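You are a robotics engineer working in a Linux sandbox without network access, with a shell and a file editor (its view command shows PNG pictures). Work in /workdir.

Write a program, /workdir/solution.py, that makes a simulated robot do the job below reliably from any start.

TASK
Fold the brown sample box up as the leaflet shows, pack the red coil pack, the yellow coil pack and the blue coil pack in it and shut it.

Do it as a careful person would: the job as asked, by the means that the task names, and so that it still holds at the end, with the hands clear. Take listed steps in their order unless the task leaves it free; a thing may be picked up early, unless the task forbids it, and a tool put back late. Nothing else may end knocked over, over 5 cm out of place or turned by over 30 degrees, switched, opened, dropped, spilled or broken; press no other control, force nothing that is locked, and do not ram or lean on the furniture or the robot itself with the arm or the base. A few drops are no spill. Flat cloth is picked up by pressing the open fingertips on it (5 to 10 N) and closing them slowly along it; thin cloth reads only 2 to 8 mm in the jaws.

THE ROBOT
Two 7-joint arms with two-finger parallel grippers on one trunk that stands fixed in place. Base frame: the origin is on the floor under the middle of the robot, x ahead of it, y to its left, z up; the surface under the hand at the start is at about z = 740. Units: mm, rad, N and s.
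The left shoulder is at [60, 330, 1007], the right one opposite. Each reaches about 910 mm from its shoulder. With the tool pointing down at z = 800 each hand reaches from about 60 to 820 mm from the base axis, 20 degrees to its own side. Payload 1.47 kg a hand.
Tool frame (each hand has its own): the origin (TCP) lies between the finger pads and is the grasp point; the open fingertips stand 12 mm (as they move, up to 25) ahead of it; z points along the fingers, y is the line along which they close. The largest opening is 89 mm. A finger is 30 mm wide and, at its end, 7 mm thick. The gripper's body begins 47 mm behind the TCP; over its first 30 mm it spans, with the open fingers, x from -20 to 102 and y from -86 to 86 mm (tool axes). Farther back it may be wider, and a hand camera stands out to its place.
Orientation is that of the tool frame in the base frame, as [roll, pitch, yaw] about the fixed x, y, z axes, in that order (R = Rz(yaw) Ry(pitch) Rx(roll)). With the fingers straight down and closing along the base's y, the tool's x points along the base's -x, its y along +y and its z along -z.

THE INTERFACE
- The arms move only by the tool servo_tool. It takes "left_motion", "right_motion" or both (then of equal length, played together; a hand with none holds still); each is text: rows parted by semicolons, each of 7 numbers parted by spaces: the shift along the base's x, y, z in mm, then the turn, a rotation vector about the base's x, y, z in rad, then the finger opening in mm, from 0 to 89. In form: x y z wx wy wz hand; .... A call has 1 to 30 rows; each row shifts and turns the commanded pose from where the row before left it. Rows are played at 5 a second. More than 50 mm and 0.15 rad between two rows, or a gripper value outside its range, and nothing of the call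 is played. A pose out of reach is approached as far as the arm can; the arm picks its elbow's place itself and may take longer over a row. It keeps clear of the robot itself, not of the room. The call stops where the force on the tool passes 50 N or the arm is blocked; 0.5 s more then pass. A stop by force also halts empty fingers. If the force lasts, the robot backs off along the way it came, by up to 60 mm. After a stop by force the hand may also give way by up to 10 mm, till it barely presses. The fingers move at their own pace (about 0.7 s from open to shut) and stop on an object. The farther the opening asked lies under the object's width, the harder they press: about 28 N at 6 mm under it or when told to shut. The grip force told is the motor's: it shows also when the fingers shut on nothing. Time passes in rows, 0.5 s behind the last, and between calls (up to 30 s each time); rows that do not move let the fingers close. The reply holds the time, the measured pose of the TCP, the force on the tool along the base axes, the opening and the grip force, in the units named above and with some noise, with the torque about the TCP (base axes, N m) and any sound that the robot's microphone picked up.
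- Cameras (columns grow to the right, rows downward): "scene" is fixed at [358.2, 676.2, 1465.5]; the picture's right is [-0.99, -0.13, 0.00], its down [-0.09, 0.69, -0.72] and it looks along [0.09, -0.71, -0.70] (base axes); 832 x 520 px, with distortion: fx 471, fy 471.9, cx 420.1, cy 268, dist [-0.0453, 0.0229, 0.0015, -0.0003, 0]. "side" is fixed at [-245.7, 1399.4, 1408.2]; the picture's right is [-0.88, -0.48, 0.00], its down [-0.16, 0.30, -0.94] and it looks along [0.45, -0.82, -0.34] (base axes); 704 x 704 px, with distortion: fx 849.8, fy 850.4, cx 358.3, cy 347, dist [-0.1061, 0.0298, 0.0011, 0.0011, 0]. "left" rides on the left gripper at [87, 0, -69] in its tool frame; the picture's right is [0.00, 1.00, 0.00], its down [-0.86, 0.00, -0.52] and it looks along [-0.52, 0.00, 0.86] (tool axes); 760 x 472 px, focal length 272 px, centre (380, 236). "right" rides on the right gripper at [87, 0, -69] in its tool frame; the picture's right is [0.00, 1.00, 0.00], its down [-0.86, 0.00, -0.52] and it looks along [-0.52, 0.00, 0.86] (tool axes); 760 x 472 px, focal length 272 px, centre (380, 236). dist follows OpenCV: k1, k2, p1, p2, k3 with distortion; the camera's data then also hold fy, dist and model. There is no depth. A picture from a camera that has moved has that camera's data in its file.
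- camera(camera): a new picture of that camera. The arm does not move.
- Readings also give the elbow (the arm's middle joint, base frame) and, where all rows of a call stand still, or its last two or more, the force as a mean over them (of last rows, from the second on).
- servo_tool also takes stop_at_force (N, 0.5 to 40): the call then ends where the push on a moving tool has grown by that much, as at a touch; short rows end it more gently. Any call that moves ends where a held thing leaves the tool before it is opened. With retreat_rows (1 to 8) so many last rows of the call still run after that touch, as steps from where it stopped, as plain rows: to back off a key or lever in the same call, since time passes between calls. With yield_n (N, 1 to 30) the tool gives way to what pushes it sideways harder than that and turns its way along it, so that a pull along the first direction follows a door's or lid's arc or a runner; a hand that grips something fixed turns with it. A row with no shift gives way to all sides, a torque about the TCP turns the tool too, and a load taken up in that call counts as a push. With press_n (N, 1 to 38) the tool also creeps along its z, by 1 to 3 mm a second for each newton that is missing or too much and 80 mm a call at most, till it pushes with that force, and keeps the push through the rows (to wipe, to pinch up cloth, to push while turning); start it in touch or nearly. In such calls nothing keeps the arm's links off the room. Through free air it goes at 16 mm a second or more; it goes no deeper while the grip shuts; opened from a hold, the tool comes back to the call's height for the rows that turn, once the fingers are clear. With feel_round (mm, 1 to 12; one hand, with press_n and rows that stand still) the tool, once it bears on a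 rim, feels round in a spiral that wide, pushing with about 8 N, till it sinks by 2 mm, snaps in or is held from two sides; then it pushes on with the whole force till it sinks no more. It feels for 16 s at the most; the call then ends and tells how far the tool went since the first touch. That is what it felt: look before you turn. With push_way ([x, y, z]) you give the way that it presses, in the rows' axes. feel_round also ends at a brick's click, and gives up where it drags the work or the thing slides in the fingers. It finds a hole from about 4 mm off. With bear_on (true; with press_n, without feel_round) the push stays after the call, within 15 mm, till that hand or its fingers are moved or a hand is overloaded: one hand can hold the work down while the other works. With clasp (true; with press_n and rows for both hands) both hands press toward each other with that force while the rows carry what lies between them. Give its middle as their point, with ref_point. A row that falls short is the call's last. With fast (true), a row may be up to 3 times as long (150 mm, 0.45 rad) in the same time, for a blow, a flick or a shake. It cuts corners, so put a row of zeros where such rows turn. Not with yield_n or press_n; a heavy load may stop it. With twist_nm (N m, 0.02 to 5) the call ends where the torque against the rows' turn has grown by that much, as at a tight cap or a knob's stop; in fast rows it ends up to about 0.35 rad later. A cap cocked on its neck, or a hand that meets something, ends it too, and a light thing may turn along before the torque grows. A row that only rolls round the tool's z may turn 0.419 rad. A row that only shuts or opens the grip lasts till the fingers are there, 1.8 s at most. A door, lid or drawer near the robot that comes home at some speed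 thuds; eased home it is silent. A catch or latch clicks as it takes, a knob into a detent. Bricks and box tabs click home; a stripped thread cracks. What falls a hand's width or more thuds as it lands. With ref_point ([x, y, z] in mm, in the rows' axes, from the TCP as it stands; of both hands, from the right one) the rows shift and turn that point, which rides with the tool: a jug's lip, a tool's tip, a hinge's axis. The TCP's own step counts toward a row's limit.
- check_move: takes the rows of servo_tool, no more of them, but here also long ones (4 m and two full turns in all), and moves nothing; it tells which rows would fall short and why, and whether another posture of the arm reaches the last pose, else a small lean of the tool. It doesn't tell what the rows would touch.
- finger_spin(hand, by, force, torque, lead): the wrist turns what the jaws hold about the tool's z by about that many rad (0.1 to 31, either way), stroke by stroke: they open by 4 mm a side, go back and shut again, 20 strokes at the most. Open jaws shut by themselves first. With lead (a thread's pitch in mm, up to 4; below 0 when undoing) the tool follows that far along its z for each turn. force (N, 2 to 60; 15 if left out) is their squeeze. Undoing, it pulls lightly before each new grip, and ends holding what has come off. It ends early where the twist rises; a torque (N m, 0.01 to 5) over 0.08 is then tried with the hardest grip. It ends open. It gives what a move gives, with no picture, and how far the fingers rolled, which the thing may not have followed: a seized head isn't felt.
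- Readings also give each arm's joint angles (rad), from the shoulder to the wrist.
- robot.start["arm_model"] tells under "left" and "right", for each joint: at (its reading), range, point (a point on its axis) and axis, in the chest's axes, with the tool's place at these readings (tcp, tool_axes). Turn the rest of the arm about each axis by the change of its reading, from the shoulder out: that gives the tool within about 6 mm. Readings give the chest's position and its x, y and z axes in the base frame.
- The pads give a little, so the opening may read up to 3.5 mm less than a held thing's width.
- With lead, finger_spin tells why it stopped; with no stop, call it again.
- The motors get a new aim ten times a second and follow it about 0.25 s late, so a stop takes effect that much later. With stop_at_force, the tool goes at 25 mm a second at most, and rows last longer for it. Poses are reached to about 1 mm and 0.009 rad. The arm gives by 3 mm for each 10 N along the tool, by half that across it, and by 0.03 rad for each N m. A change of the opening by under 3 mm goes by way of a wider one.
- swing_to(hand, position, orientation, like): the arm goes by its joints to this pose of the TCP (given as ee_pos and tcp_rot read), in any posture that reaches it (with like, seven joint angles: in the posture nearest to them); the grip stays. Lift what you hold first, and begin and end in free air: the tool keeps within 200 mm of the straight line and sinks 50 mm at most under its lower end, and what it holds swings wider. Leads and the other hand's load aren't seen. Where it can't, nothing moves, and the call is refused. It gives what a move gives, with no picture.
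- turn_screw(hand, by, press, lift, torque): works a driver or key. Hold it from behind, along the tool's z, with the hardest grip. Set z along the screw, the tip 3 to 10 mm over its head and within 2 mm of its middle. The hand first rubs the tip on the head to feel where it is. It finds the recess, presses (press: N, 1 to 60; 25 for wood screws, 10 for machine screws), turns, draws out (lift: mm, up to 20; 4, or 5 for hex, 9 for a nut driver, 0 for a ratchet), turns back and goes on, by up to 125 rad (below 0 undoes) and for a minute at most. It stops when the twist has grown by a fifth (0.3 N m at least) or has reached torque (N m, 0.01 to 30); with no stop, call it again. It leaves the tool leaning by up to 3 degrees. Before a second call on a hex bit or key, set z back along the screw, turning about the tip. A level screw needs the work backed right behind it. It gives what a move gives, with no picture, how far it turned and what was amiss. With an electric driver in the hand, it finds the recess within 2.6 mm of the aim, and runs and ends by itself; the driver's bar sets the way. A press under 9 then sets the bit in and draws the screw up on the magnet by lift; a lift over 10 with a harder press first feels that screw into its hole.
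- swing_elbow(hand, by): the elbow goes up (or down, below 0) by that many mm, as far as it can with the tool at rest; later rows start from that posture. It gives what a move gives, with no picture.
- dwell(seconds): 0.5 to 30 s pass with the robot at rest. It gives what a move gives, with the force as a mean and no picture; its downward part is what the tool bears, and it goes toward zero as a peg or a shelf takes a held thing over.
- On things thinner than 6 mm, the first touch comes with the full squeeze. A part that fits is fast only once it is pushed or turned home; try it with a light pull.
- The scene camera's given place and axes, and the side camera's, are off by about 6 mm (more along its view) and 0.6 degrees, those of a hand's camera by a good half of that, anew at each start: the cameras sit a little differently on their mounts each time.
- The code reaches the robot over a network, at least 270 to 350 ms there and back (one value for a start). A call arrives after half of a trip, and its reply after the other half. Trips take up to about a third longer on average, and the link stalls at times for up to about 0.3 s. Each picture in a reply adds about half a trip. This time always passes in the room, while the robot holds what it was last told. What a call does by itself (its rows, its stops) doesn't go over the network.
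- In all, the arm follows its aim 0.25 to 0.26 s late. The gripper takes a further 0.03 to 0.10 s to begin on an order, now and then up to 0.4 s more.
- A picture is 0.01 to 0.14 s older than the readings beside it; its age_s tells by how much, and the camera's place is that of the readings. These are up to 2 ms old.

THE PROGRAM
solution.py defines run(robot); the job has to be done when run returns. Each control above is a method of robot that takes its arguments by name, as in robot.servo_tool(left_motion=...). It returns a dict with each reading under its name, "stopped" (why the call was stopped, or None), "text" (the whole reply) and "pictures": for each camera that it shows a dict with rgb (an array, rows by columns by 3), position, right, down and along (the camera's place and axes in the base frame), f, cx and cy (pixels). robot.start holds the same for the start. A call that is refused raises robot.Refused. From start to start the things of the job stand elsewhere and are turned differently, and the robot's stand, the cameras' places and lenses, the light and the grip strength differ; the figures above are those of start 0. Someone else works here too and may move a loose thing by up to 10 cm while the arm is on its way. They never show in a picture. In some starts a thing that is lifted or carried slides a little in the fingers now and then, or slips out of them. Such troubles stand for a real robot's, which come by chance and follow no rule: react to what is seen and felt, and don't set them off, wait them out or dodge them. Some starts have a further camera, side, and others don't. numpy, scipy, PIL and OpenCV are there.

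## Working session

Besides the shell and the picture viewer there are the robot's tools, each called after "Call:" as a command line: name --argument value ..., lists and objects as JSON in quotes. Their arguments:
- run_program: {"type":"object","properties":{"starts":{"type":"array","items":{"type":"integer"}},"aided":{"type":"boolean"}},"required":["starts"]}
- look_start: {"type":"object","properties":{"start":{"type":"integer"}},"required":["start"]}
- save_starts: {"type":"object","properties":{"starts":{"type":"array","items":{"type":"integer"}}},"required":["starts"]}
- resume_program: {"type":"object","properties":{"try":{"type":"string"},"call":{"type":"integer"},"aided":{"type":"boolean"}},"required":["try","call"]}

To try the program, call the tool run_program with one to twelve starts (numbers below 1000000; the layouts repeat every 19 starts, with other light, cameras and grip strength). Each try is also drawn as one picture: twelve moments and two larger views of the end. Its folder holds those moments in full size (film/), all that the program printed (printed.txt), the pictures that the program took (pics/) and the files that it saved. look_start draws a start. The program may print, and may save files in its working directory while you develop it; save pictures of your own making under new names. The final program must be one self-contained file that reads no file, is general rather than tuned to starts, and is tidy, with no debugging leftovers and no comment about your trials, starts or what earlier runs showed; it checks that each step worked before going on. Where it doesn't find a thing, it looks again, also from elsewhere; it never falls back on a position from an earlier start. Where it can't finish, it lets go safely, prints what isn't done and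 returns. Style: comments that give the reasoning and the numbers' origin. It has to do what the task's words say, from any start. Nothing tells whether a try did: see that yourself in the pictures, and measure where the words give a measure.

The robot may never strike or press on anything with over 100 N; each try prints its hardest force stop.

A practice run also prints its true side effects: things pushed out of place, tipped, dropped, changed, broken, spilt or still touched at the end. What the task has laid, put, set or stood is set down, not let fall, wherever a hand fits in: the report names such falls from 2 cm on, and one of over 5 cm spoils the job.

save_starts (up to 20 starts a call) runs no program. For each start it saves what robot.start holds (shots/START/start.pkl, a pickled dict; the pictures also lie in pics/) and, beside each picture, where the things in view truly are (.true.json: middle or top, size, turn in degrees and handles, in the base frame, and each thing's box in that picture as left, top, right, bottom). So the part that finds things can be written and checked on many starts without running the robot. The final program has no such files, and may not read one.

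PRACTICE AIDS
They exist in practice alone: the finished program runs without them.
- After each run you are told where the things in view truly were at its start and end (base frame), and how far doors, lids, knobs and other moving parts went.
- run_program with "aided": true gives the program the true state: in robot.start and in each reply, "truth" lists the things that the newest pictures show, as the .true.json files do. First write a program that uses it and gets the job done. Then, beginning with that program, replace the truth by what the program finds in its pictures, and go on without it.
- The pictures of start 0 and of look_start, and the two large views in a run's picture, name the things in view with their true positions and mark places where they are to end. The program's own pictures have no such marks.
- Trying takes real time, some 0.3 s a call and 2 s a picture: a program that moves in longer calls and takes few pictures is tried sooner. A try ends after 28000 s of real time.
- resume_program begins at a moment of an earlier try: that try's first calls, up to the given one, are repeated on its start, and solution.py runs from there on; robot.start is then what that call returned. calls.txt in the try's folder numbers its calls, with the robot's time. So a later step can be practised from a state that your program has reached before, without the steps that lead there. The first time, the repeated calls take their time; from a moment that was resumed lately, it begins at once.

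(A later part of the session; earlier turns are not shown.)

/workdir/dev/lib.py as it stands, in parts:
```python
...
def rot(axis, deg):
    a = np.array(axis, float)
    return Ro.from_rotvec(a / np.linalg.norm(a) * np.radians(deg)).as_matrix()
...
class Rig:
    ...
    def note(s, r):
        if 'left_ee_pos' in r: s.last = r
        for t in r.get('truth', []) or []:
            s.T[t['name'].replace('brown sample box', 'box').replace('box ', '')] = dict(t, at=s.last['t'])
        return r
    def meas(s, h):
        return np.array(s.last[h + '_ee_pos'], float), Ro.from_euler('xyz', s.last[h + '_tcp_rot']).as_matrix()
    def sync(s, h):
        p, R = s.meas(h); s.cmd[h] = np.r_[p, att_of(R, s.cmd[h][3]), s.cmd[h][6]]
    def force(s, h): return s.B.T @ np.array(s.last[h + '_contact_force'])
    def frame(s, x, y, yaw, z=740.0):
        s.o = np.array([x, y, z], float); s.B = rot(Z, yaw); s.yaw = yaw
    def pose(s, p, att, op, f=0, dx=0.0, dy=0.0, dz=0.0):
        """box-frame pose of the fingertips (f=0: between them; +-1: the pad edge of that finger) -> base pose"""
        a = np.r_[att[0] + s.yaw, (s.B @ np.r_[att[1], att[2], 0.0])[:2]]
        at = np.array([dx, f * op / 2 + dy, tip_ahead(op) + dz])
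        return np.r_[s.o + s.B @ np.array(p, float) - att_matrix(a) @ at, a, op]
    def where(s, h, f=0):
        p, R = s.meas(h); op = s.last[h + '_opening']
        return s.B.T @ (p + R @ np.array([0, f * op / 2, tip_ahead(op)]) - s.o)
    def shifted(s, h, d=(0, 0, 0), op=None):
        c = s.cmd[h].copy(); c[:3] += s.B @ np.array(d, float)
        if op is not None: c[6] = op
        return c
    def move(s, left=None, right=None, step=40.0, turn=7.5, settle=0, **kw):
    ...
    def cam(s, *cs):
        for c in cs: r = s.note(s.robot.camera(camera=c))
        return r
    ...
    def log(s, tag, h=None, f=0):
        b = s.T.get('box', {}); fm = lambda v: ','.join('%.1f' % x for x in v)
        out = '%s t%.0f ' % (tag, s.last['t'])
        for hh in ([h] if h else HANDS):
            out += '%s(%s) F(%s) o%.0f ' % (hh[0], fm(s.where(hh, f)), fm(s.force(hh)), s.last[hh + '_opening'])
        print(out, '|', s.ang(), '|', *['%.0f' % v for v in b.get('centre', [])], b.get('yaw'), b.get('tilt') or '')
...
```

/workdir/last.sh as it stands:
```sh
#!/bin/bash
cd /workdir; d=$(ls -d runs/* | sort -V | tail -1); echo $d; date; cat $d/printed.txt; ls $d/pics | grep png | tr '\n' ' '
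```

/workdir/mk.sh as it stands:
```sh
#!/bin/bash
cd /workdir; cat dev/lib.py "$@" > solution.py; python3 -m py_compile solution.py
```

```bash
cd /workdir; ./last.sh | head -22;
```

```text
runs/006_start0
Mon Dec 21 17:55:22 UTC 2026
bear t16 l(-8.8,64.8,8.9) F(-6.3,1.9,17.3) o0  |  | 401 11 741 -7.0 
A table t20 r(137.3,-28.7,0.6) F(-0.1,0.6,-0.3) o89  |  | 401 11 741 -7.0 
  edge t24 r(134.1,-29.2,0.6) F(1.5,0.2,-0.4) o89  |  | 401 11 741 -7.0 
  more t26 r(134.2,-29.0,0.4) F(-0.2,-1.7,1.9) o89  |  | 401 11 741 -7.0 
  lift t27 r(133.9,-29.0,3.2) F(4.7,-1.0,-0.9) o89  | rs=4 | 401 11 741 -7.0 
  lift t29 r(133.5,-29.5,6.2) F(3.7,-0.1,-1.8) o89  | rs=7 | 401 11 741 -7.0 
  off t30 r(156.8,-28.7,37.7) F(0.4,-0.1,0.4) o89  |  | 401 11 741 -7.0 
B table t34 r(143.8,-29.0,0.3) F(-0.4,-0.9,-0.2) o0  |  | 401 11 741 -7.0 
  edge t38 r(141.8,-29.5,0.0) F(0.1,-1.1,2.8) o0  |  | 401 11 741 -7.0 
  more t40 r(141.8,-29.5,0.0) F(0.8,-0.9,2.8) o0  |  | 401 11 741 -7.0 
  lift t42 r(140.1,-30.2,2.2) F(4.5,1.0,-0.8) o0  | rs=3 | 401 11 741 -7.0 
  lift t43 r(139.9,-30.5,5.2) F(4.5,-0.3,-0.9) o0  | rs=6 | 401 11 741 -8.0 
  off t45 r(163.3,-28.6,36.8) F(0.7,-0.1,-0.3) o0  | rs=1 | 401 11 741 -8.0 
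C table t50 r(143.7,-28.5,1.3) F(0.4,0.0,0.5) o0  | rs=1 | 401 11 741 -8.0 
  edge t53 r(140.4,-28.2,1.2) F(0.4,-0.1,-0.4) o0  |  | 401 11 741 -8.0 
  more t55 r(141.0,-28.2,1.1) F(1.3,1.0,1.9) o0  |  | 401 11 741 -8.0 
  lift t56 r(134.5,-28.9,5.0) F(-0.5,0.0,0.2) o0  |  | 401 11 741 -8.0 
  lift t58 r(125.4,-29.0,8.5) F(0.3,0.3,0.1) o0  |  | 401 11 741 -8.0 
  off t59 r(151.3,-28.4,39.1) F(0.5,-0.3,-0.1) o0  |  | 401 11 741 -8.0 
D table t64 r(148.3,-29.4,0.9) F(-0.2,-1.2,0.2) o0  |  | 401 11 741 -8.0 
```

```bash
cd /workdir
cat > dev/e1.py <<'E'
def run(robot):
    g = Rig(robot); g.frame(401, 12, -7)
    AL = (90, 0, 25); att = (180, 0, 0)
    g.move(left=g.pose((-10, 65, 200), AL, 0), right=g.pose((154, -30, 200), att, 0))
    g.move(left=g.pose((-10, 65, 15), AL, 0), right=g.pose((154, -30, 8), att, 0), settle=2)
    g.move(left=g.shifted('left', (0, 0, -15)), step=2, stop_at_force=4)
    r = g.move(left=g.shifted('left'), settle=4, press_n=20, push_way=(0, 0, -1), bear_on=True); g.log('bear', 'left')
    g.cam('right')
    g.move(right=g.shifted('right', (0, 0, -15)), step=2, stop_at_force=3); g.log(' table', 'right')
    g.move(right=g.shifted('right'), settle=4, press_n=6, push_way=(-1, 0, 0)); g.log('  edge', 'right')
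    for i in range(4):
        g.move(right=g.shifted('right', (0, 0, 8)), step=1, press_n=6, push_way=(-1, 0, 0)); g.log('  lift', 'right')
    def at(a, r=36):
        a = np.radians(a)
        return g.pose((86.5 + r * np.cos(a) + 1.5 * np.sin(a) + 15, -30, 1.5 + r * np.sin(a) - 1.5 * np.cos(a)), att, 0)
    for a in (60, 90, 105, 120, 135, 150, 160):
        g.move(right=[at(b) for b in range(50, a + 1, 5)], settle=4); g.log('push %d' % a, 'right')
        g.move(right=[at(b) for b in range(a, 49, -10)] + [g.pose((160, -30, 30), att, 0)]); g.log('   free', 'right')
        if a in (90, 120):
            for k in range(2): g.note(robot.dwell(seconds=10)); g.log('   wait', 'right')
    g.cam('right', 'scene'); g.log('end')
E
./mk.sh dev/e1.py
```

```text
(no output)
```

Call:
run_program --starts '[0]' --aided true

```text
start 0: the program ran to its end; ended at 127 s after 32 calls; force stops 0; side effects: sample box is still touched; picture: runs/007_start0/film.png
truly, at the start (base frame, mm): brown sample box middle [401.0, 12.0, 741.0], turned -7.0 degrees; red coil pack middle [563.0, -335.0, 757.0], turned 69.0 degrees; brown sample box inside top [401.0, 13.0, 743.0], turned -7.0 degrees; yellow coil pack middle [503.0, -308.0, 757.0], turned 64.0 degrees; blue coil pack middle [442.0, -282.0, 757.0], turned 68.0 degrees; sample board middle [503.0, -308.0, 743.0], turned 67.0 degrees; brown sample box back wall middle [415.0, 126.0, 741.0], turned to -0.0 degrees (shut 90.0, open 0.0); brown sample box left side middle [291.0, 25.0, 741.0], turned to 0.0 degrees (shut 90.0, open 0.0); brown sample box right side middle [511.0, -2.0, 741.0], turned to 0.0 degrees (shut 90.0, open 0.0); brown sample box left back ear middle [305.0, 140.0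, 741.0], turned to 0.0 degrees (shut 90.0, open 0.0); brown sample box front wall middle [386.0, -103.0, 741.0], turned to -0.0 degrees (shut 90.0, open 0.0); brown sample box right back ear middle [525.0, 112.0, 741.0], turned to 0.0 degrees (shut 90.0, open 0.0); brown sample box wall top middle [383.0, -131.0, 741.0], turned to -0.0 degrees (shut 90.0, open 0.0); brown sample box left front ear middle [277.0, -91.0, 741.0], turned to -0.0 degrees (shut 90.0, open 0.0); brown sample box right front ear middle [496.0, -119.0, 741.0], turned to -0.0 degrees (shut 90.0, open 0.0); brown sample box inner wall middle [380.0, -157.0, 741.0], turned to 0.0 degrees (shut 90.0, open 0.0)
truly, at the end (base frame, mm): brown sample box middle [401.0, 10.0, 741.0], turned -8.0 degrees; red coil pack middle [563.0, -335.0, 757.0], turned 69.0 degrees; brown sample box inside top [401.0, 12.0, 743.0], turned -8.0 degrees; yellow coil pack middle [503.0, -308.0, 757.0], turned 64.0 degrees; blue coil pack middle [442.0, -282.0, 757.0], turned 68.0 degrees; brown sample box back wall middle [417.0, 125.0, 741.0], turned to 0.2 degrees (shut 90.0, open 0.0); brown sample box right side middle [511.0, -5.0, 742.0], turned to 0.2 degrees (shut 90.0, open 0.0); brown sample box left back ear middle [308.0, 140.0, 742.0], turned to 0.1 degrees (shut 90.0, open 0.0); brown sample box right front ear middle [494.0, -121.0, 742.0], turned to -0.0 degrees (shut 90.0, open 0.0); brown sample box left side middle [291.0, 26.0, 742.0], turned to 0.1 degrees (shut 90.0, open 0.0); brown sample box right back ear middle [527.0, 109.0, 742.0], turned to 0.1 degrees (shut 90.0, open 0.0); brown sample box lid middle [433.0, 234.0, 742.0], turned to -0.2 degrees (shut 90.0, open 0.0); brown sample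 box left lid wing middle [333.0, 252.0, 742.0], turned to -0.0 degrees (shut 90.0, open 0.0); brown sample box front wall middle [385.0, -104.0, 742.0], turned to -0.0 degrees (shut 90.0, open 0.0); brown sample box right lid wing middle [533.0, 223.0, 742.0], turned to -0.0 degrees (shut 90.0, open 0.0); brown sample box wall top middle [381.0, -131.0, 742.0], turned to -0.0 degrees (shut 90.0, open 0.0)
truly, parts that move: brown sample box back wall turns from 90 (shut) to 0 (open) degrees: -0 at the start, -0 to 0.2 on the way, 0.2 at the end; brown sample box left side turns from 90 (shut) to 0 (open) degrees: 0 at the start, 0 to 0.1 on the way, 0.1 at the end; brown sample box right side turns from 90 (shut) to 0 (open) degrees: 0 at the start, 0 to 7.6 on the way, 0.2 at the end; brown sample box left back ear turns from 90 (shut) to 0 (open) degrees: 0 at the start, 0 to 0.1 on the way, 0.1 at the end; brown sample box front wall turns from 90 (shut) to 0 (open) degrees: -0 at the start, -0 to -0 on the way, -0 at the end; brown sample box right back ear turns from 90 (shut) to 0 (open) degrees: 0 at the start, 0 to 0.1 on the way, 0.1 at the end; brown sample box wall top turns from 90 (shut) to 0 (open) degrees: -0 at the start, -0 to -0 on the way, -0 at the end; brown sample box left front ear turns from 90 (shut) to 0 (open) degrees: -0 at the start, -0 to -0 on the way, -0 at the end
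bear t17 l(-11.5,65.1,8.7) F(-6.8,2.6,18.4) o0  |  | 401 12 741 -7.0 
 table t20 r(149.3,-29.1,0.2) F(-0.8,1.1,-0.5) o0  |  | 401 11 741 -7.0 
  edge t22 r(148.3,-30.3,1.1) F(5.7,-0.8,1.2) o0  | rs=1 | 400 11 741 -7.0 
  lift t24 r(147.6,-31.5,7.7) F(6.1,-0.1,-2.2) o0  | rs=8 | 400 11 741 -8.0 
  lift t27 r(133.5,-29.3,16.3) F(-1.5,-1.1,-1.1) o0  |  | 400 10 741 -8.0 
  lift t29 r(114.1,-29.6,24.4) F(-0.8,0.4,0.4) o0  |  | 400 10 741 -8.0 
  lift t32 r(93.9,-29.3,32.3) F(0.6,0.4,-0.2) o0  |  | 400 10 741 -8.0 
push 60 t34 r(120.4,-30.5,32.2) F(-0.3,0.1,-0.1) o0  |  | 400 10 741 -8.0 
   free t36 r(160.0,-30.8,29.4) F(-0.1,-0.4,0.8) o0  |  | 400 10 741 -8.0 
push 90 t39 r(103.1,-30.5,37.5) F(0.1,-0.2,-0.5) o0  |  | 400 10 741 -8.0 
   free t41 r(160.1,-30.1,29.8) F(-0.7,0.3,0.3) o0  |  | 400 10 741 -8.0 
   wait t52 r(160.3,-30.5,30.2) F(0.1,-0.1,0.2) o0  |  | 400 10 741 -8.0 
   wait t63 r(160.3,-30.5,30.2) F(0.3,0.1,-0.3) o0  |  | 400 10 741 -8.0 
push 105 t67 r(94.2,-30.0,36.0) F(-0.0,0.4,1.1) o0  |  | 400 10 741 -8.0 
   free t69 r(159.7,-29.5,28.5) F(0.4,0.0,-0.2) o0  |  | 400 10 741 -8.0 
push 120 t74 r(84.8,-30.4,33.1) F(0.6,1.1,-0.6) o0  |  | 400 10 741 -8.0 
   free t77 r(160.2,-29.4,30.0) F(0.3,0.4,1.0) o0  |  | 400 10 741 -8.0 
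   wait t88 r(159.9,-30.1,29.8) F(0.4,0.2,0.2) o0  |  | 401 10 741 -8.0 
   wait t98 r(160.0,-30.0,29.8) F(0.0,-0.2,0.4) o0  |  | 401 10 741 -8.0 
push 135 t104 r(77.7,-29.6,27.6) F(0.3,0.1,0.3) o0  |  | 401 10 741 -8.0 
   free t107 r(160.6,-29.5,29.0) F(0.4,0.1,-0.3) o0  |  | 401 10 741 -8.0 
push 150 t113 r(71.6,-29.8,20.8) F(0.6,0.4,-0.3) o0  |  | 401 10 741 -8.0 
   free t116 r(159.4,-29.0,29.5) F(0.1,-0.2,-0.6) o0  |  | 401 10 741 -8.0 
push 160 t123 r(68.2,-30.2,15.2) F(-0.6,0.7,-0.1) o0  |  | 401 10 741 -8.0 
   free t126 r(159.7,-29.9,29.3) F(0.4,0.3,0.0) o0  |  | 401 10 741 -8.0 
end t126 l(-9.3,64.3,8.7) F(-3.5,0.1,20.9) o0 r(159.7,-29.9,29.3) F(0.4,0.3,0.0) o0  |  | 401 10 741 -8.0
```

```bash
cd /workdir; ./last.sh | head -12;
```

```text
runs/007_start0
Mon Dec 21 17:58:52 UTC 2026
bear t17 l(-11.5,65.1,8.7) F(-6.8,2.6,18.4) o0  |  | 401 12 741 -7.0 
 table t20 r(149.3,-29.1,0.2) F(-0.8,1.1,-0.5) o0  |  | 401 11 741 -7.0 
  edge t22 r(148.3,-30.3,1.1) F(5.7,-0.8,1.2) o0  | rs=1 | 400 11 741 -7.0 
  lift t24 r(147.6,-31.5,7.7) F(6.1,-0.1,-2.2) o0  | rs=8 | 400 11 741 -8.0 
  lift t27 r(133.5,-29.3,16.3) F(-1.5,-1.1,-1.1) o0  |  | 400 10 741 -8.0 
  lift t29 r(114.1,-29.6,24.4) F(-0.8,0.4,0.4) o0  |  | 400 10 741 -8.0 
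  lift t32 r(93.9,-29.3,32.3) F(0.6,0.4,-0.2) o0  |  | 400 10 741 -8.0 
push 60 t34 r(120.4,-30.5,32.2) F(-0.3,0.1,-0.1) o0  |  | 400 10 741 -8.0 
   free t36 r(160.0,-30.8,29.4) F(-0.1,-0.4,0.8) o0  |  | 400 10 741 -8.0 
push 90 t39 r(103.1,-30.5,37.5) F(0.1,-0.2,-0.5) o0  |  | 400 10 741 -8.0 
```

```bash
cd /workdir; cat > dev/e1.py <<'E'
def run(robot):
    g = Rig(robot); g.frame(401, 12, -7)
    AL = (90, 0, 25); att = (-90, 0, 0)
    g.move(left=g.pose((-10, 55, 200), AL, 0), right=g.pose((154, -10, 200), att, 0))
    g.move(left=g.pose((-10, 55, 15), AL, 0), right=g.pose((144, -10, 8), att, 0), settle=2)
    g.move(left=g.shifted('left', (0, 0, -15)), step=2, stop_at_force=4)
    r = g.move(left=g.shifted('left'), settle=4, press_n=32, push_way=(0, 0, -1), bear_on=True); g.log('bear', 'left')
    g.cam('right')
    g.move(right=g.shifted('right', (0, 0, -15)), step=2, stop_at_force=3); g.log(' table', 'right')
    g.move(right=g.shifted('right', (0, 0, -1)), settle=4, press_n=14, push_way=(-1, 0, 0)); g.log('  edge', 'right')
    for a in range(0, 48, 6):
        d = lambda b: 47.5 * np.array([np.cos(np.radians(b)), 0, np.sin(np.radians(b))])
        g.move(right=g.shifted('right', d(a + 6) - d(a)), step=2, press_n=14 if a < 18 else 6, push_way=(-1, 0, 0)); g.log('  lift', 'right')
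    def at(a, r=40):
        a = np.radians(a)
        return g.pose((86.5 + r * np.cos(a) + 1.5 * np.sin(a) + 6, -10, 1.5 + r * np.sin(a) - 1.5 * np.cos(a)), att, 0)
    for a in (70, 90, 105, 120, 135, 150):
        g.move(right=[at(b) for b in range(50, a + 1, 5)], settle=4); g.log('push %d' % a, 'right')
        g.move(right=[at(b) for b in range(a, 49, -10)] + [g.pose((150, -10, 25), att, 0)]); g.log('   free', 'right')
        if a in (120,):
            for k in range(2): g.note(robot.dwell(seconds=10)); g.log('   wait', 'right')
    g.cam('right', 'scene'); g.log('end')
E
./mk.sh dev/e1.py
```

```text
(no output)
```

Call:
run_program --starts '[0]' --aided true

```text
start 0: the program ran to its end; ended at 97 s after 32 calls; force stops 0; side effects: sample box is still touched; picture: runs/008_start0/film.png
truly, at the start (base frame, mm): brown sample box middle [401.0, 12.0, 741.0], turned -7.0 degrees; red coil pack middle [563.0, -335.0, 757.0], turned 69.0 degrees; brown sample box inside top [401.0, 13.0, 743.0], turned -7.0 degrees; yellow coil pack middle [503.0, -308.0, 757.0], turned 64.0 degrees; blue coil pack middle [442.0, -282.0, 757.0], turned 68.0 degrees; sample board middle [503.0, -308.0, 743.0], turned 67.0 degrees; brown sample box back wall middle [415.0, 126.0, 741.0], turned to -0.0 degrees (shut 90.0, open 0.0); brown sample box left side middle [291.0, 25.0, 741.0], turned to 0.0 degrees (shut 90.0, open 0.0); brown sample box right side middle [511.0, -2.0, 741.0], turned to 0.0 degrees (shut 90.0, open 0.0); brown sample box left back ear middle [305.0, 140.0, 741.0], turned to 0.0 degrees (shut 90.0, open 0.0); brown sample box front wall middle [386.0, -103.0, 741.0], turned to -0.0 degrees (shut 90.0, open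 0.0); brown sample box right back ear middle [525.0, 112.0, 741.0], turned to 0.0 degrees (shut 90.0, open 0.0); brown sample box wall top middle [383.0, -131.0, 741.0], turned to -0.0 degrees (shut 90.0, open 0.0); brown sample box left front ear middle [277.0, -91.0, 741.0], turned to -0.0 degrees (shut 90.0, open 0.0); brown sample box right front ear middle [496.0, -119.0, 741.0], turned to -0.0 degrees (shut 90.0, open 0.0); brown sample box inner wall middle [380.0, -157.0, 741.0], turned to 0.0 degrees (shut 90.0, open 0.0)
truly, at the end (base frame, mm): brown sample box middle [402.0, 10.0, 741.0], turned -8.0 degrees; red coil pack middle [563.0, -335.0, 757.0], turned 69.0 degrees; brown sample box inside top [402.0, 11.0, 743.0], turned -8.0 degrees; yellow coil pack middle [503.0, -308.0, 757.0], turned 64.0 degrees; blue coil pack middle [442.0, -282.0, 757.0], turned 68.0 degrees; brown sample box back wall middle [419.0, 124.0, 742.0], turned to 0.3 degrees (shut 90.0, open 0.0); brown sample box right side middle [511.0, -6.0, 743.0], turned to 3.8 degrees (shut 90.0, open 0.0); brown sample box left back ear middle [309.0, 140.0, 742.0], turned to 0.2 degrees (shut 90.0, open 0.0); brown sample box left side middle [292.0, 26.0, 742.0], turned to 0.2 degrees (shut 90.0, open 0.0); brown sample box right front ear middle [494.0, -123.0, 743.0], turned to -0.0 degrees (shut 90.0, open 0.0); brown sample box right back ear middle [528.0, 108.0, 743.0], turned to 0.1 degrees (shut 90.0, open 0.0); brown sample box lid middle [435.0, 234.0, 742.0], turned to -0.3 degrees (shut 90.0, open 0.0); brown sample box front wall middle [385.0, -105.0, 742.0], turned to -0.0 degrees (shut 90.0, open 0.0); brown sample box left lid wing middle [335.0, 251.0, 742.0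], turned to -0.0 degrees (shut 90.0, open 0.0); brown sample box right lid wing middle [535.0, 222.0, 742.0], turned to -0.0 degrees (shut 90.0, open 0.0); brown sample box wall top middle [381.0, -132.0, 742.0], turned to -0.0 degrees (shut 90.0, open 0.0)
truly, parts that move: brown sample box back wall turns from 90 (shut) to 0 (open) degrees: -0 at the start, -0 to 0.3 on the way, 0.3 at the end; brown sample box left side turns from 90 (shut) to 0 (open) degrees: 0 at the start, 0 to 0.2 on the way, 0.2 at the end; brown sample box right side turns from 90 (shut) to 0 (open) degrees: 0 at the start, 0 to 19.6 on the way, 3.8 at the end; brown sample box left back ear turns from 90 (shut) to 0 (open) degrees: 0 at the start, 0 to 0.2 on the way, 0.2 at the end; brown sample box front wall turns from 90 (shut) to 0 (open) degrees: -0 at the start, -0 to -0 on the way, -0 at the end; brown sample box right back ear turns from 90 (shut) to 0 (open) degrees: 0 at the start, 0 to 0.1 on the way, 0.1 at the end; brown sample box wall top turns from 90 (shut) to 0 (open) degrees: -0 at the start, -0 to -0 on the way, -0 at the end; brown sample box left front ear turns from 90 (shut) to 0 (open) degrees: -0 at the start, -0 to -0 on the way, -0 at the end
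bear t16 l(-12.1,56.0,8.6) F(-11.2,2.9,30.3) o0  |  | 401 11 741 -7.0 
 table t18 r(142.1,-10.0,0.3) F(-1.4,1.2,-0.4) o0  |  | 401 11 741 -7.0 
  edge t20 r(138.6,-11.2,2.1) F(13.1,0.5,0.9) o0  | rs=2 | 400 11 741 -7.0 
  lift t22 r(138.1,-11.8,7.6) F(13.6,0.7,-1.0) o0  | rs=9 | 400 11 741 -8.0 
  lift t23 r(136.4,-12.6,11.3) F(13.7,-0.8,-1.2) o0  | rs=14 | 400 11 741 -8.0 
  lift t25 r(134.7,-13.0,16.1) F(11.8,-0.4,-0.6) o0  | rs=20 | 400 10 741 -8.0 
  lift t26 r(129.6,-9.7,18.4) F(0.3,0.7,-0.3) o0  | rs=4 | 399 10 741 -8.0 
  lift t28 r(120.6,-9.7,22.8) F(-0.3,0.3,1.0) o0  | rs=4 | 400 10 741 -8.0 
  lift t29 r(109.9,-9.9,26.6) F(-0.7,0.4,-0.1) o0  | rs=4 | 400 10 741 -8.0 
  lift t31 r(99.5,-10.4,30.4) F(0.6,0.1,-0.8) o0  | rs=4 | 400 10 741 -8.0 
  lift t32 r(88.3,-10.0,34.3) F(-0.3,0.6,-0.5) o0  | rs=4 | 400 10 741 -8.0 
push 70 t35 r(107.3,-10.3,38.7) F(0.1,0.3,-0.4) o0  | rs=4 | 400 10 741 -8.0 
   free t37 r(149.1,-10.4,24.8) F(0.6,-0.2,0.1) o0  | rs=4 | 400 10 741 -8.0 
push 90 t40 r(93.3,-10.2,41.7) F(-0.3,0.5,0.8) o0  | rs=4 | 400 10 741 -8.0 
   free t42 r(149.5,-10.2,24.3) F(0.6,-0.2,-0.9) o0  | rs=4 | 400 10 741 -8.0 
push 105 t46 r(83.0,-10.2,40.9) F(-0.4,-0.9,0.1) o0  | rs=4 | 400 10 741 -8.0 
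   free t49 r(149.5,-10.3,23.9) F(0.2,0.7,-0.6) o0  | rs=4 | 401 10 741 -8.0 
push 120 t54 r(73.5,-10.5,37.2) F(0.6,0.5,-0.2) o0  | rs=4 | 401 10 741 -8.0 
   free t56 r(149.4,-9.8,25.2) F(0.4,0.1,-0.4) o0  | rs=4 | 401 10 741 -8.0 
   wait t67 r(149.4,-10.3,25.4) F(-0.0,0.3,0.2) o0  | rs=4 | 401 10 741 -8.0 
   wait t78 r(149.5,-10.2,25.5) F(0.2,0.7,-0.1) o0  | rs=4 | 401 10 741 -8.0 
push 135 t83 r(64.4,-9.6,30.5) F(0.3,-0.1,0.6) o0  | rs=4 | 401 10 741 -8.0 
   free t86 r(149.8,-10.4,25.0) F(-0.6,-0.4,-0.5) o0  | rs=4 | 402 10 741 -8.0 
push 150 t92 r(58.3,-10.5,24.1) F(1.0,0.1,0.3) o0  | rs=4 | 402 10 741 -8.0 
   free t96 r(149.2,-10.9,25.2) F(-0.0,0.3,0.4) o0  | rs=4 | 402 10 741 -8.0 
end t96 l(-8.9,54.5,8.6) F(-7.6,0.1,31.1) o0 r(149.2,-10.9,25.2) F(-0.0,0.3,0.4) o0  | rs=4 | 402 10 741 -8.0
```

```bash
cd /workdir; sed -i 's/press_n=14 if a < 18 else 6/press_n=14/; s/range(0, 48, 6)/range(0, 54, 6)/' dev/e1.py
./mk.sh dev/e1.py
```

```text
(no output)
```

Call:
run_program --starts '[0]' --aided true

```text
start 0: the program ran to its end; ended at 100 s after 33 calls; force stops 0; side effects: sample box is still touched; picture: runs/009_start0/film.png
truly, at the start (base frame, mm): brown sample box middle [401.0, 12.0, 741.0], turned -7.0 degrees; red coil pack middle [563.0, -335.0, 757.0], turned 69.0 degrees; brown sample box inside top [401.0, 13.0, 743.0], turned -7.0 degrees; yellow coil pack middle [503.0, -308.0, 757.0], turned 64.0 degrees; blue coil pack middle [442.0, -282.0, 757.0], turned 68.0 degrees; sample board middle [503.0, -308.0, 743.0], turned 67.0 degrees; brown sample box back wall middle [415.0, 126.0, 741.0], turned to -0.0 degrees (shut 90.0, open 0.0); brown sample box left side middle [291.0, 25.0, 741.0], turned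 to 0.0 degrees (shut 90.0, open 0.0); brown sample box right side middle [511.0, -2.0, 741.0], turned to 0.0 degrees (shut 90.0, open 0.0); brown sample box left back ear middle [305.0, 140.0, 741.0], turned to 0.0 degrees (shut 90.0, open 0.0); brown sample box front wall middle [386.0, -103.0, 741.0], turned to -0.0 degrees (shut 90.0, open 0.0); brown sample box right back ear middle [525.0, 112.0, 741.0], turned to 0.0 degrees (shut 90.0, open 0.0); brown sample box wall top middle [383.0, -131.0, 741.0], turned to -0.0 degrees (shut 90.0, open 0.0); brown sample box left front ear middle [277.0, -91.0, 741.0], turned to -0.0 degrees (shut 90.0, open 0.0); brown sample box right front ear middle [496.0, -119.0, 741.0], turned to -0.0 degrees (shut 90.0, open 0.0); brown sample box inner wall middle [380.0, -157.0, 741.0], turned to 0.0 degrees (shut 90.0, open 0.0)
truly, at the end (base frame, mm): brown sample box middle [401.0, 10.0, 741.0], turned -9.0 degrees; red coil pack middle [563.0, -335.0, 757.0], turned 69.0 degrees; brown sample box inside top [401.0, 11.0, 743.0], turned -9.0 degrees; yellow coil pack middle [503.0, -308.0, 757.0], turned 64.0 degrees; blue coil pack middle [442.0, -282.0, 757.0], turned 68.0 degrees; brown sample box right side middle [497.0, -5.0, 763.0], turned to 65.2 degrees (shut 90.0, open 0.0); brown sample box back wall middle [418.0, 124.0, 742.0], turned to 0.3 degrees (shut 90.0, open 0.0); brown sample box left back ear middle [309.0, 140.0, 742.0], turned to 0.2 degrees (shut 90.0, open 0.0); brown sample box right back ear middle [516.0, 109.0, 762.0], turned to -6.9 degrees (shut 90.0, open 0.0); brown sample box left side middle [292.0, 26.0, 742.0], turned to 0.2 degrees (shut 90.0, open 0.0); brown sample box right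 front ear middle [482.0, -121.0, 762.0], turned to -6.9 degrees (shut 90.0, open 0.0); brown sample box lid middle [435.0, 233.0, 742.0], turned to -0.4 degrees (shut 90.0, open 0.0); brown sample box front wall middle [384.0, -105.0, 742.0], turned to -0.0 degrees (shut 90.0, open 0.0); brown sample box left lid wing middle [335.0, 251.0, 742.0], turned to -0.0 degrees (shut 90.0, open 0.0); brown sample box right lid wing middle [535.0, 222.0, 742.0], turned to -0.0 degrees (shut 90.0, open 0.0); brown sample box wall top middle [380.0, -132.0, 742.0], turned to -0.0 degrees (shut 90.0, open 0.0)
truly, parts that move: brown sample box back wall turns from 90 (shut) to 0 (open) degrees: -0 at the start, -0 to 0.4 on the way, 0.3 at the end; brown sample box left side turns from 90 (shut) to 0 (open) degrees: 0 at the start, 0 to 0.2 on the way, 0.2 at the end; brown sample box right side turns from 90 (shut) to 0 (open) degrees: 0 at the start, 0 to 146.2 on the way, 65.2 at the end; brown sample box left back ear turns from 90 (shut) to 0 (open) degrees: 0 at the start, 0 to 0.2 on the way, 0.2 at the end; brown sample box front wall turns from 90 (shut) to 0 (open) degrees: -0 at the start, -0 to -0 on the way, -0 at the end; brown sample box right back ear turns from 90 (shut) to 0 (open) degrees: 0 at the start, -26.7 to 0.1 on the way, -6.9 at the end; brown sample box wall top turns from 90 (shut) to 0 (open) degrees: -0 at the start, -0 to -0 on the way, -0 at the end; brown sample box left front ear turns from 90 (shut) to 0 (open) degrees: -0 at the start, -0 to -0 on the way, -0 at the end
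bear t16 l(-12.1,56.2,8.6) F(-12.0,3.1,32.5) o0  |  | 401 11 741 -7.0 
 table t19 r(141.2,-8.9,0.1) F(-0.3,0.1,0.2) o0  |  | 401 11 741 -7.0 
  edge t20 r(138.8,-10.9,2.3) F(11.9,0.6,0.0) o0  | rs=3 | 400 11 741 -8.0 
  lift t22 r(137.8,-11.6,7.0) F(13.2,1.1,-1.2) o0  | rs=8 | 400 11 741 -8.0 
  lift t24 r(136.5,-12.4,11.4) F(12.2,-1.7,-2.6) o0  | rs=14 | 400 10 741 -8.0 
  lift t25 r(135.0,-12.9,16.0) F(12.6,-1.9,-0.5) o0  | rs=20 | 399 10 741 -8.0 
  lift t27 r(132.4,-13.1,21.5) F(12.2,-1.4,0.5) o0  | rs=27 | 399 10 741 -8.0 
  lift t28 r(129.8,-13.0,26.0) F(11.6,-1.3,1.1) o0  | rs=33 | 399 10 741 -8.0 
  lift t30 r(126.4,-12.9,30.7) F(10.8,-2.6,3.5) o0  | rs=40 | 399 10 741 -8.0 
  lift t31 r(121.6,-12.8,35.4) F(10.9,-3.2,5.0) o0  | rs=48 | 399 10 741 -8.0 
  lift t33 r(116.2,-12.6,40.1) F(9.9,-3.5,5.9) o0  | rs=57 | 399 10 741 -8.0 
  lift t34 r(108.7,-12.4,43.9) F(8.0,-3.9,8.7) o0  | rs=67 | 399 10 741 -8.0 
push 70 t37 r(110.4,-12.3,42.3) F(10.7,-5.2,13.0) o0  | rs=64 | 399 10 741 -8.0 
   free t39 r(141.2,-7.3,17.7) F(-0.4,0.3,0.7) o0  | rs=27 | 399 10 741 -8.0 
push 90 t42 r(88.3,-7.9,41.1) F(3.3,-1.4,8.6) o0  | rs=96 | 399 10 741 -8.0 
   free t44 r(141.2,-7.9,17.7) F(-0.4,0.1,-0.1) o0  | rs=38 | 399 10 741 -8.0 
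push 105 t48 r(76.9,-7.6,35.0) F(4.2,-0.1,0.3) o0  | rs=119 | 400 10 741 -8.0 
   free t51 r(140.8,-7.0,17.3) F(0.5,-0.0,0.1) o0  | rs=63 | 400 10 741 -8.0 
push 120 t56 r(66.9,-7.2,32.1) F(3.3,-0.1,0.6) o0  | rs=129 | 400 10 741 -8.0 
   free t58 r(141.1,-7.3,18.3) F(-0.1,1.0,-0.3) o0  | rs=56 | 400 10 741 -8.0 
   wait t69 r(141.1,-6.9,18.4) F(0.5,-0.2,-0.4) o0  | rs=56 | 400 10 741 -8.0 
   wait t80 r(141.1,-6.9,18.4) F(-0.4,0.8,0.3) o0  | rs=56 | 401 10 741 -8.0 
push 135 t86 r(61.2,-7.5,28.0) F(7.2,-0.9,2.9) o0  | rbe=-9 rfe=-9 rs=139 | 401 10 741 -8.0 
   free t89 r(141.4,-6.5,19.1) F(0.3,-0.1,-1.2) o0  | rbe=-1 rfe=-1 rs=62 | 401 10 741 -9.0 
push 150 t95 r(58.4,-6.8,23.9) F(10.9,0.4,7.6) o0  | rbe=-26 rfe=-26 rs=146 | 401 10 741 -9.0 
   free t99 r(141.0,-7.3,18.2) F(0.3,-0.6,-1.4) o0  | rbe=-7 rfe=-7 rs=64 | 401 10 741 -9.0 
end t99 l(-9.5,54.4,8.6) F(-9.0,1.0,32.0) o0 r(141.0,-7.3,18.2) F(0.3,-0.6,-1.4) o0  | rbe=-7 rfe=-7 rs=65 | 401 10 741 -9.0
```

```bash
cd /workdir
cat >> dev/lib.py <<'E'
    def truth_frame(s):
        M = {'back wall': (0, 90.7), 'front wall': (0, -91.8), 'left side': (-86.5, -0.3), 'right side': (86.5, -0.3)}
        a = []; b = []
        for k, m in M.items():
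            if k in s.T and s.T[k]['at'] == s.last['t']: a.append(m); b.append(s.T[k]['pivot'][:2])
        if len(a) < 2: print('no truth'); return
        a = np.array(a); b = np.array(b); A = a - a.mean(0); Bq = b - b.mean(0)
        yaw = np.degrees(np.arctan2((A[:, 0] * Bq[:, 1] - A[:, 1] * Bq[:, 0]).sum(), (A * Bq).sum()))
        s.frame(*(b.mean(0) - rot(Z, yaw)[:2, :2] @ a.mean(0)), yaw)
    def rest(s, *hs):
        s.move(**{h: s.shifted(h) for h in hs}, settle=1)
        for h in hs: s.sync(h)
    def hold(s, h, p, att, force=32, op=0):
        low = 15 * np.sin(np.radians(np.hypot(att[1], att[2])))
        s.move(**{h: [s.pose((p[0], p[1], 110), att, op), s.pose((p[0], p[1], 8 + low), att, op)]}, settle=1)
        s.move(**{h: s.shifted(h, (0, 0, -15))}, step=2, stop_at_force=4)
        s.move(**{h: s.shifted(h)}, settle=4, press_n=force, push_way=(0, 0, -1), bear_on=True); s.log('hold', h)
    def unhold(s, h, up=90):
        s.move(**{h: s.shifted(h, (0, 0, 25))}, step=12, settle=1); s.sync(h)
        s.move(**{h: s.shifted(h, (0, 0, up))})
    def lift_edge(s, h, hinge, out, L, att, press=14, upto=54, high=70):
        hinge = np.array(hinge, float); out = np.array(out, float)
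        p = hinge + out * (L + 6 + 4)
        s.move(**{h: [s.pose(p + Z * high, att, 0), s.pose(p + Z * 5, att, 0)]}, settle=1)
        s.move(**{h: s.shifted(h, (0, 0, -12))}, step=2, stop_at_force=3)
        s.move(**{h: s.shifted(h, -out * 2 - Z * 0.7)}, settle=4, press_n=press, push_way=-out); s.log(' edge', h)
        arc = lambda a: L * (out * (np.cos(np.radians(a)) - 1) + Z * np.sin(np.radians(a)))
        s.move(**{h: [s.shifted(h, arc(a)) for a in np.linspace(0, upto, 25)[1:]]}, press_n=press, push_way=-out); s.log(' lifted', h)
        s.move(**{h: s.shifted(h, out * (L * (1 - np.cos(np.radians(upto))) + 16))}, step=15, settle=2); s.sync(h); s.log(' let go', h)
E
cat > dev/e2.py <<'E'
def arc_tip(hinge, out, r, a):
    a = np.radians(a)
    return np.array(hinge, float) + np.array(out) * (r * np.cos(a) + 1.5 * np.sin(a) + 6) + Z * (1.5 + r * np.sin(a) - 1.5 * np.cos(a))
def side(g, sg, wait=0):
    att = (-90, 0, 0); out = sg * X
    g.lift_edge('right', (sg * 86.5, 0, 0), out, 47.5, att)
    H = np.array([sg * 86.5, -35, 0])
    way = [H + out * 60 + Z * 3]
    for a, z in ((18, 3), (30, 12), (42, 21), (55, 28), (70, 31), (90, 33)):
        way.append(H + out * (47.5 * np.cos(np.radians(a)) + 1.5 + 6) + Z * z)
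    way += [arc_tip(H, out, 36, a) for a in range(100, 136, 5)]
    g.move(right=g.pose(way[0], att, 0), step=20)
    g.move(right=[g.pose(p, att, 0) for p in way[1:]], step=8, settle=1); g.log('over', 'right')
    if wait: g.note(g.robot.dwell(seconds=wait)); g.log('waited', 'right')
    g.move(right=[g.pose(H + out * 5 + Z * 38, att, 0), g.pose(H + out * 45 + Z * 45, att, 0), g.pose(H + out * 45 + Z * 90, att, 0)], step=20); g.log('free', 'right')
def ear(g, sg):
    att = (-90, 0, 0); op = 70
    P = lambda u, v, z, o=op: g.pose((sg * u, v, z), att, o, sg)   # pad of the inner finger
    g.move(right=[P(135, -135, 90), P(135, -135, 14)])
    g.move(right=[P(95, -135, 14), P(70, -128, 14), P(52, -112, 14), P(46, -95, 14)], step=8); g.log('ear90', 'right', sg)
    g.move(right=[P(48, -80, 14), P(52, -66, 14)], step=8); g.log('ear130', 'right', sg)
    g.move(right=[P(60, -62, 14, 45), P(72, -62, 14, 25), P(84, -62, 14, 0)], step=6, settle=4); g.log('pinch', 'right', sg)
    g.move(right=[P(50, -66, 14, 70)], step=12, settle=2)
    g.move(right=[P(50, -66, 100, 70)], step=20, settle=2); g.log('free', 'right', sg)
def run(robot):
    g = Rig(robot); g.truth_frame()
    g.move(left=g.pose((0, 50, 200), (90, 0, 25), 0), right=g.pose((144, -10, 200), (-90, 0, 0), 0))
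    g.hold('left', (0, 50), (90, 0, 25)); g.cam('right')
    side(g, 1, 25); g.truth_frame()
    side(g, -1); g.truth_frame()
    g.move(right=g.pose((0, -80, 150), (-90, 0, 0), 70)); g.cam('right', 'scene'); g.truth_frame()
    ear(g, 1); ear(g, -1)
    g.move(right=g.pose((0, -80, 150), (-90, 0, 0), 70)); g.cam('right', 'scene'); g.log('end')
E
./mk.sh dev/e2.py
```

```text
(no output)
```

Call:
run_program --starts '[0]' --aided true

```text
start 0: the program ran to its end; ended at 126 s after 41 calls; force stops 0; side effects: sample box is still touched; picture: runs/010_start0/film.png
truly, at the start (base frame, mm): brown sample box middle [401.0, 12.0, 741.0], turned -7.0 degrees; red coil pack middle [563.0, -335.0, 757.0], turned 69.0 degrees; brown sample box inside top [401.0, 13.0, 743.0], turned -7.0 degrees; yellow coil pack middle [503.0, -308.0, 757.0], turned 64.0 degrees; blue coil pack middle [442.0, -282.0, 757.0], turned 68.0 degrees; sample board middle [503.0, -308.0, 743.0], turned 67.0 degrees; brown sample box back wall middle [415.0, 126.0, 741.0], turned to -0.0 degrees (shut 90.0, open 0.0); brown sample box left side middle [291.0, 25.0, 741.0], turned to 0.0 degrees (shut 90.0, open 0.0); brown sample box right side middle [511.0, -2.0, 741.0], turned to 0.0 degrees (shut 90.0, open 0.0); brown sample box left back ear middle [305.0, 140.0, 741.0], turned to 0.0 degrees (shut 90.0, open 0.0); brown sample box front wall middle [386.0, -103.0, 741.0], turned to -0.0 degrees (shut 90.0, open 0.0); brown sample box right back ear middle [525.0, 112.0, 741.0], turned to 0.0 degrees (shut 90.0, open 0.0); brown sample box wall top middle [383.0, -131.0, 741.0], turned to -0.0 degrees (shut 90.0, open 0.0); brown sample box left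 front ear middle [277.0, -91.0, 741.0], turned to -0.0 degrees (shut 90.0, open 0.0); brown sample box right front ear middle [496.0, -119.0, 741.0], turned to -0.0 degrees (shut 90.0, open 0.0); brown sample box inner wall middle [380.0, -157.0, 741.0], turned to 0.0 degrees (shut 90.0, open 0.0)
truly, at the end (base frame, mm): brown sample box middle [407.0, 10.0, 741.0], turned -7.0 degrees; red coil pack middle [563.0, -335.0, 757.0], turned 69.0 degrees; brown sample box inside top [407.0, 11.0, 743.0], turned -7.0 degrees; yellow coil pack middle [503.0, -308.0, 757.0], turned 64.0 degrees; blue coil pack middle [442.0, -282.0, 757.0], turned 68.0 degrees; brown sample box back wall middle [421.0, 125.0, 742.0], turned to 0.3 degrees (shut 90.0, open 0.0); brown sample box right back ear middle [530.0, 111.0, 742.0], turned to 0.3 degrees (shut 90.0, open 0.0); brown sample box left back ear middle [311.0, 137.0, 742.0], turned to 0.2 degrees (shut 90.0, open 0.0); brown sample box right side middle [517.0, -4.0, 742.0], turned to 0.2 degrees (shut 90.0, open 0.0); brown sample box left side middle [297.0, 23.0, 742.0], turned to 1.1 degrees (shut 90.0, open 0.0); brown sample box lid middle [434.0, 234.0, 742.0], turned to -0.3 degrees (shut 90.0, open 0.0); brown sample box front wall middle [393.0, -105.0, 742.0], turned to 0.1 degrees (shut 90.0, open 0.0); brown sample box wall top middle [390.0, -132.0, 742.0], turned to 0.0 degrees (shut 90.0, open 0.0); brown sample box inner wall middle [387.0, -159.0, 742.0], turned to 0.0 degrees (shut 90.0, open 0.0); brown sample box right lid wing middle [534.0, 226.0, 742.0], turned to -0.0 degrees (shut 90.0, open 0.0); brown sample box left lid wing middle [334.0, 250.0, 742.0], turned to -0.0 degrees (shut 90.0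, open 0.0)
truly, parts that move: brown sample box back wall turns from 90 (shut) to 0 (open) degrees: -0 at the start, -0 to 0.3 on the way, 0.3 at the end; brown sample box left side turns from 90 (shut) to 0 (open) degrees: 0 at the start, 0 to 1.2 on the way, 1.1 at the end; brown sample box right side turns from 90 (shut) to 0 (open) degrees: 0 at the start, 0 to 3.1 on the way, 0.2 at the end; brown sample box left back ear turns from 90 (shut) to 0 (open) degrees: 0 at the start, 0 to 0.2 on the way, 0.2 at the end; brown sample box front wall turns from 90 (shut) to 0 (open) degrees: -0 at the start, -0 to 0.2 on the way, 0.1 at the end; brown sample box right back ear turns from 90 (shut) to 0 (open) degrees: 0 at the start, 0 to 0.3 on the way, 0.3 at the end; brown sample box wall top turns from 90 (shut) to 0 (open) degrees: -0 at the start, -0 to -0 on the way, 0 at the end; brown sample box left front ear turns from 90 (shut) to 0 (open) degrees: -0 at the start, -0 to -0 on the way, -0 at the end
hold t16 l(0.9,50.4,8.7) F(-12.3,4.2,32.1) o0  |  | 401 11 741 -7.0 
 edge t22 r(139.4,-1.9,2.9) F(13.2,1.3,-0.1) o0  | rs=3 | 401 11 741 -7.0 
 lifted t28 r(30.8,-1.2,37.4) F(1.2,-0.9,-0.3) o0  |  | 401 11 741 -7.0 
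 let go t30 r(65.4,-1.6,37.6) F(0.9,0.0,0.6) o0  |  | 401 11 741 -7.0 
over t37 r(68.0,-34.1,28.1) F(-0.1,1.0,-0.6) o0  |  | 401 11 741 -7.0 
waited t63 r(68.1,-34.0,28.2) F(-0.5,-0.6,0.3) o0  |  | 402 10 741 -8.0 
free t65 r(131.4,-34.6,90.2) F(0.0,-0.2,-0.8) o0  |  | 402 10 741 -8.0 
 edge t72 r(-138.4,1.7,0.1) F(-13.5,-3.1,7.8) o0  |  | 403 10 741 -7.0 
 lifted t78 r(-31.3,1.8,37.8) F(-0.1,-0.9,0.1) o0  | ls=1 | 407 10 741 -7.0 
 let go t80 r(-67.3,1.5,37.4) F(0.6,0.6,0.4) o0  | ls=1 | 407 10 741 -7.0 
over t87 r(-67.5,-34.5,28.1) F(0.2,0.9,-0.5) o0  | ls=1 | 407 10 741 -7.0 
free t89 r(-131.1,-34.6,90.8) F(0.4,-0.2,-0.7) o0  | ls=1 | 407 10 741 -7.0 
ear90 t99 r(46.4,-94.5,13.9) F(0.1,0.2,0.3) o70  | ls=1 | 407 10 741 -7.0 
ear130 t101 r(53.6,-65.8,13.8) F(-0.8,-0.2,0.2) o70  | ls=1 | 407 10 741 -7.0 
pinch t104 r(84.8,-61.8,15.1) F(0.9,-0.3,0.5) o0  | ls=1 | 407 10 741 -7.0 
free t108 r(51.1,-66.7,101.1) F(-0.1,0.4,-0.1) o70  | ls=1 | 407 10 741 -7.0 
ear90 t115 r(-44.8,-95.6,14.4) F(-0.1,0.1,0.3) o70  | ls=1 | 407 10 741 -7.0 
ear130 t116 r(-51.5,-66.2,14.7) F(-0.2,-0.5,0.3) o70  | ls=1 | 407 10 741 -7.0 
pinch t120 r(-82.9,-61.7,14.4) F(0.0,0.7,0.0) o0  | ls=1 | 407 10 741 -7.0 
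free t123 r(-48.6,-66.6,100.6) F(0.9,0.2,-0.2) o70  | ls=1 | 407 10 741 -7.0 
end t125 l(1.2,50.1,8.6) F(-3.0,1.0,33.6) o0 r(0.1,-80.5,151.2) F(0.7,0.3,0.0) o70  | ls=1 | 407 10 741 -7.0
```

```bash
cd /workdir; cat > dev/e3.py <<'E'
def run(robot):
    g = Rig(robot)
    g.move(right=g.pose((330, -230, 200), (-90, 0, 0), 0)); out = []
    def probe(x, att, op, f, low):
        g.move(right=[g.pose((x, -230, 25), att, op, f), g.pose((x, -230, low + 3), att, op, f)], settle=1)
        g.move(right=g.shifted('right', (0, 0, -8)), step=1, stop_at_force=4)
        g.move(right=g.shifted('right'), settle=4, press_n=4, push_way=(0, 0, -1))
        p, R = g.meas('right')
        out.append('%s op%d z%.2f F%.1f lean%.1f' % (att, op, g.where('right', f)[2], g.force('right')[2], np.degrees(np.arccos(-R[2, 2]))))
        g.move(right=g.shifted('right', (0, 0, 15)), settle=1); g.sync('right')
    for a in (0, 10, 20, 32, 45): probe(300, (-90, a, 0), 0, 0, 6 * np.sin(np.radians(a)))
    for a in (10, 20, 32, 45): probe(300, (-90, 0, a), 0, 0, 16 * np.sin(np.radians(a)))
    for a in (5, -5, -15, -25, -35): probe(250, (-90, a, 0), 50, -1, 1)
    print('\n'.join(out))
E
./mk.sh dev/e3.py; python3 -c "
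from PIL import Image
a=Image.open('runs/006_start0/pics/000_right.png').crop((200,270,300,370)).resize((700,700),Image.BICUBIC).point(lambda v:min(255,v*3))
b=Image.open('runs/002_start0/pics/024_left.png').crop((330,255,430,355)).resize((700,700),Image.BICUBIC).point(lambda v:min(255,v*3))
im=Image.new('RGB',(1400,700)); im.paste(a,(0,0)); im.paste(b,(700,0)); im.save('pics/a.png')"
```

```text
(no output)
```

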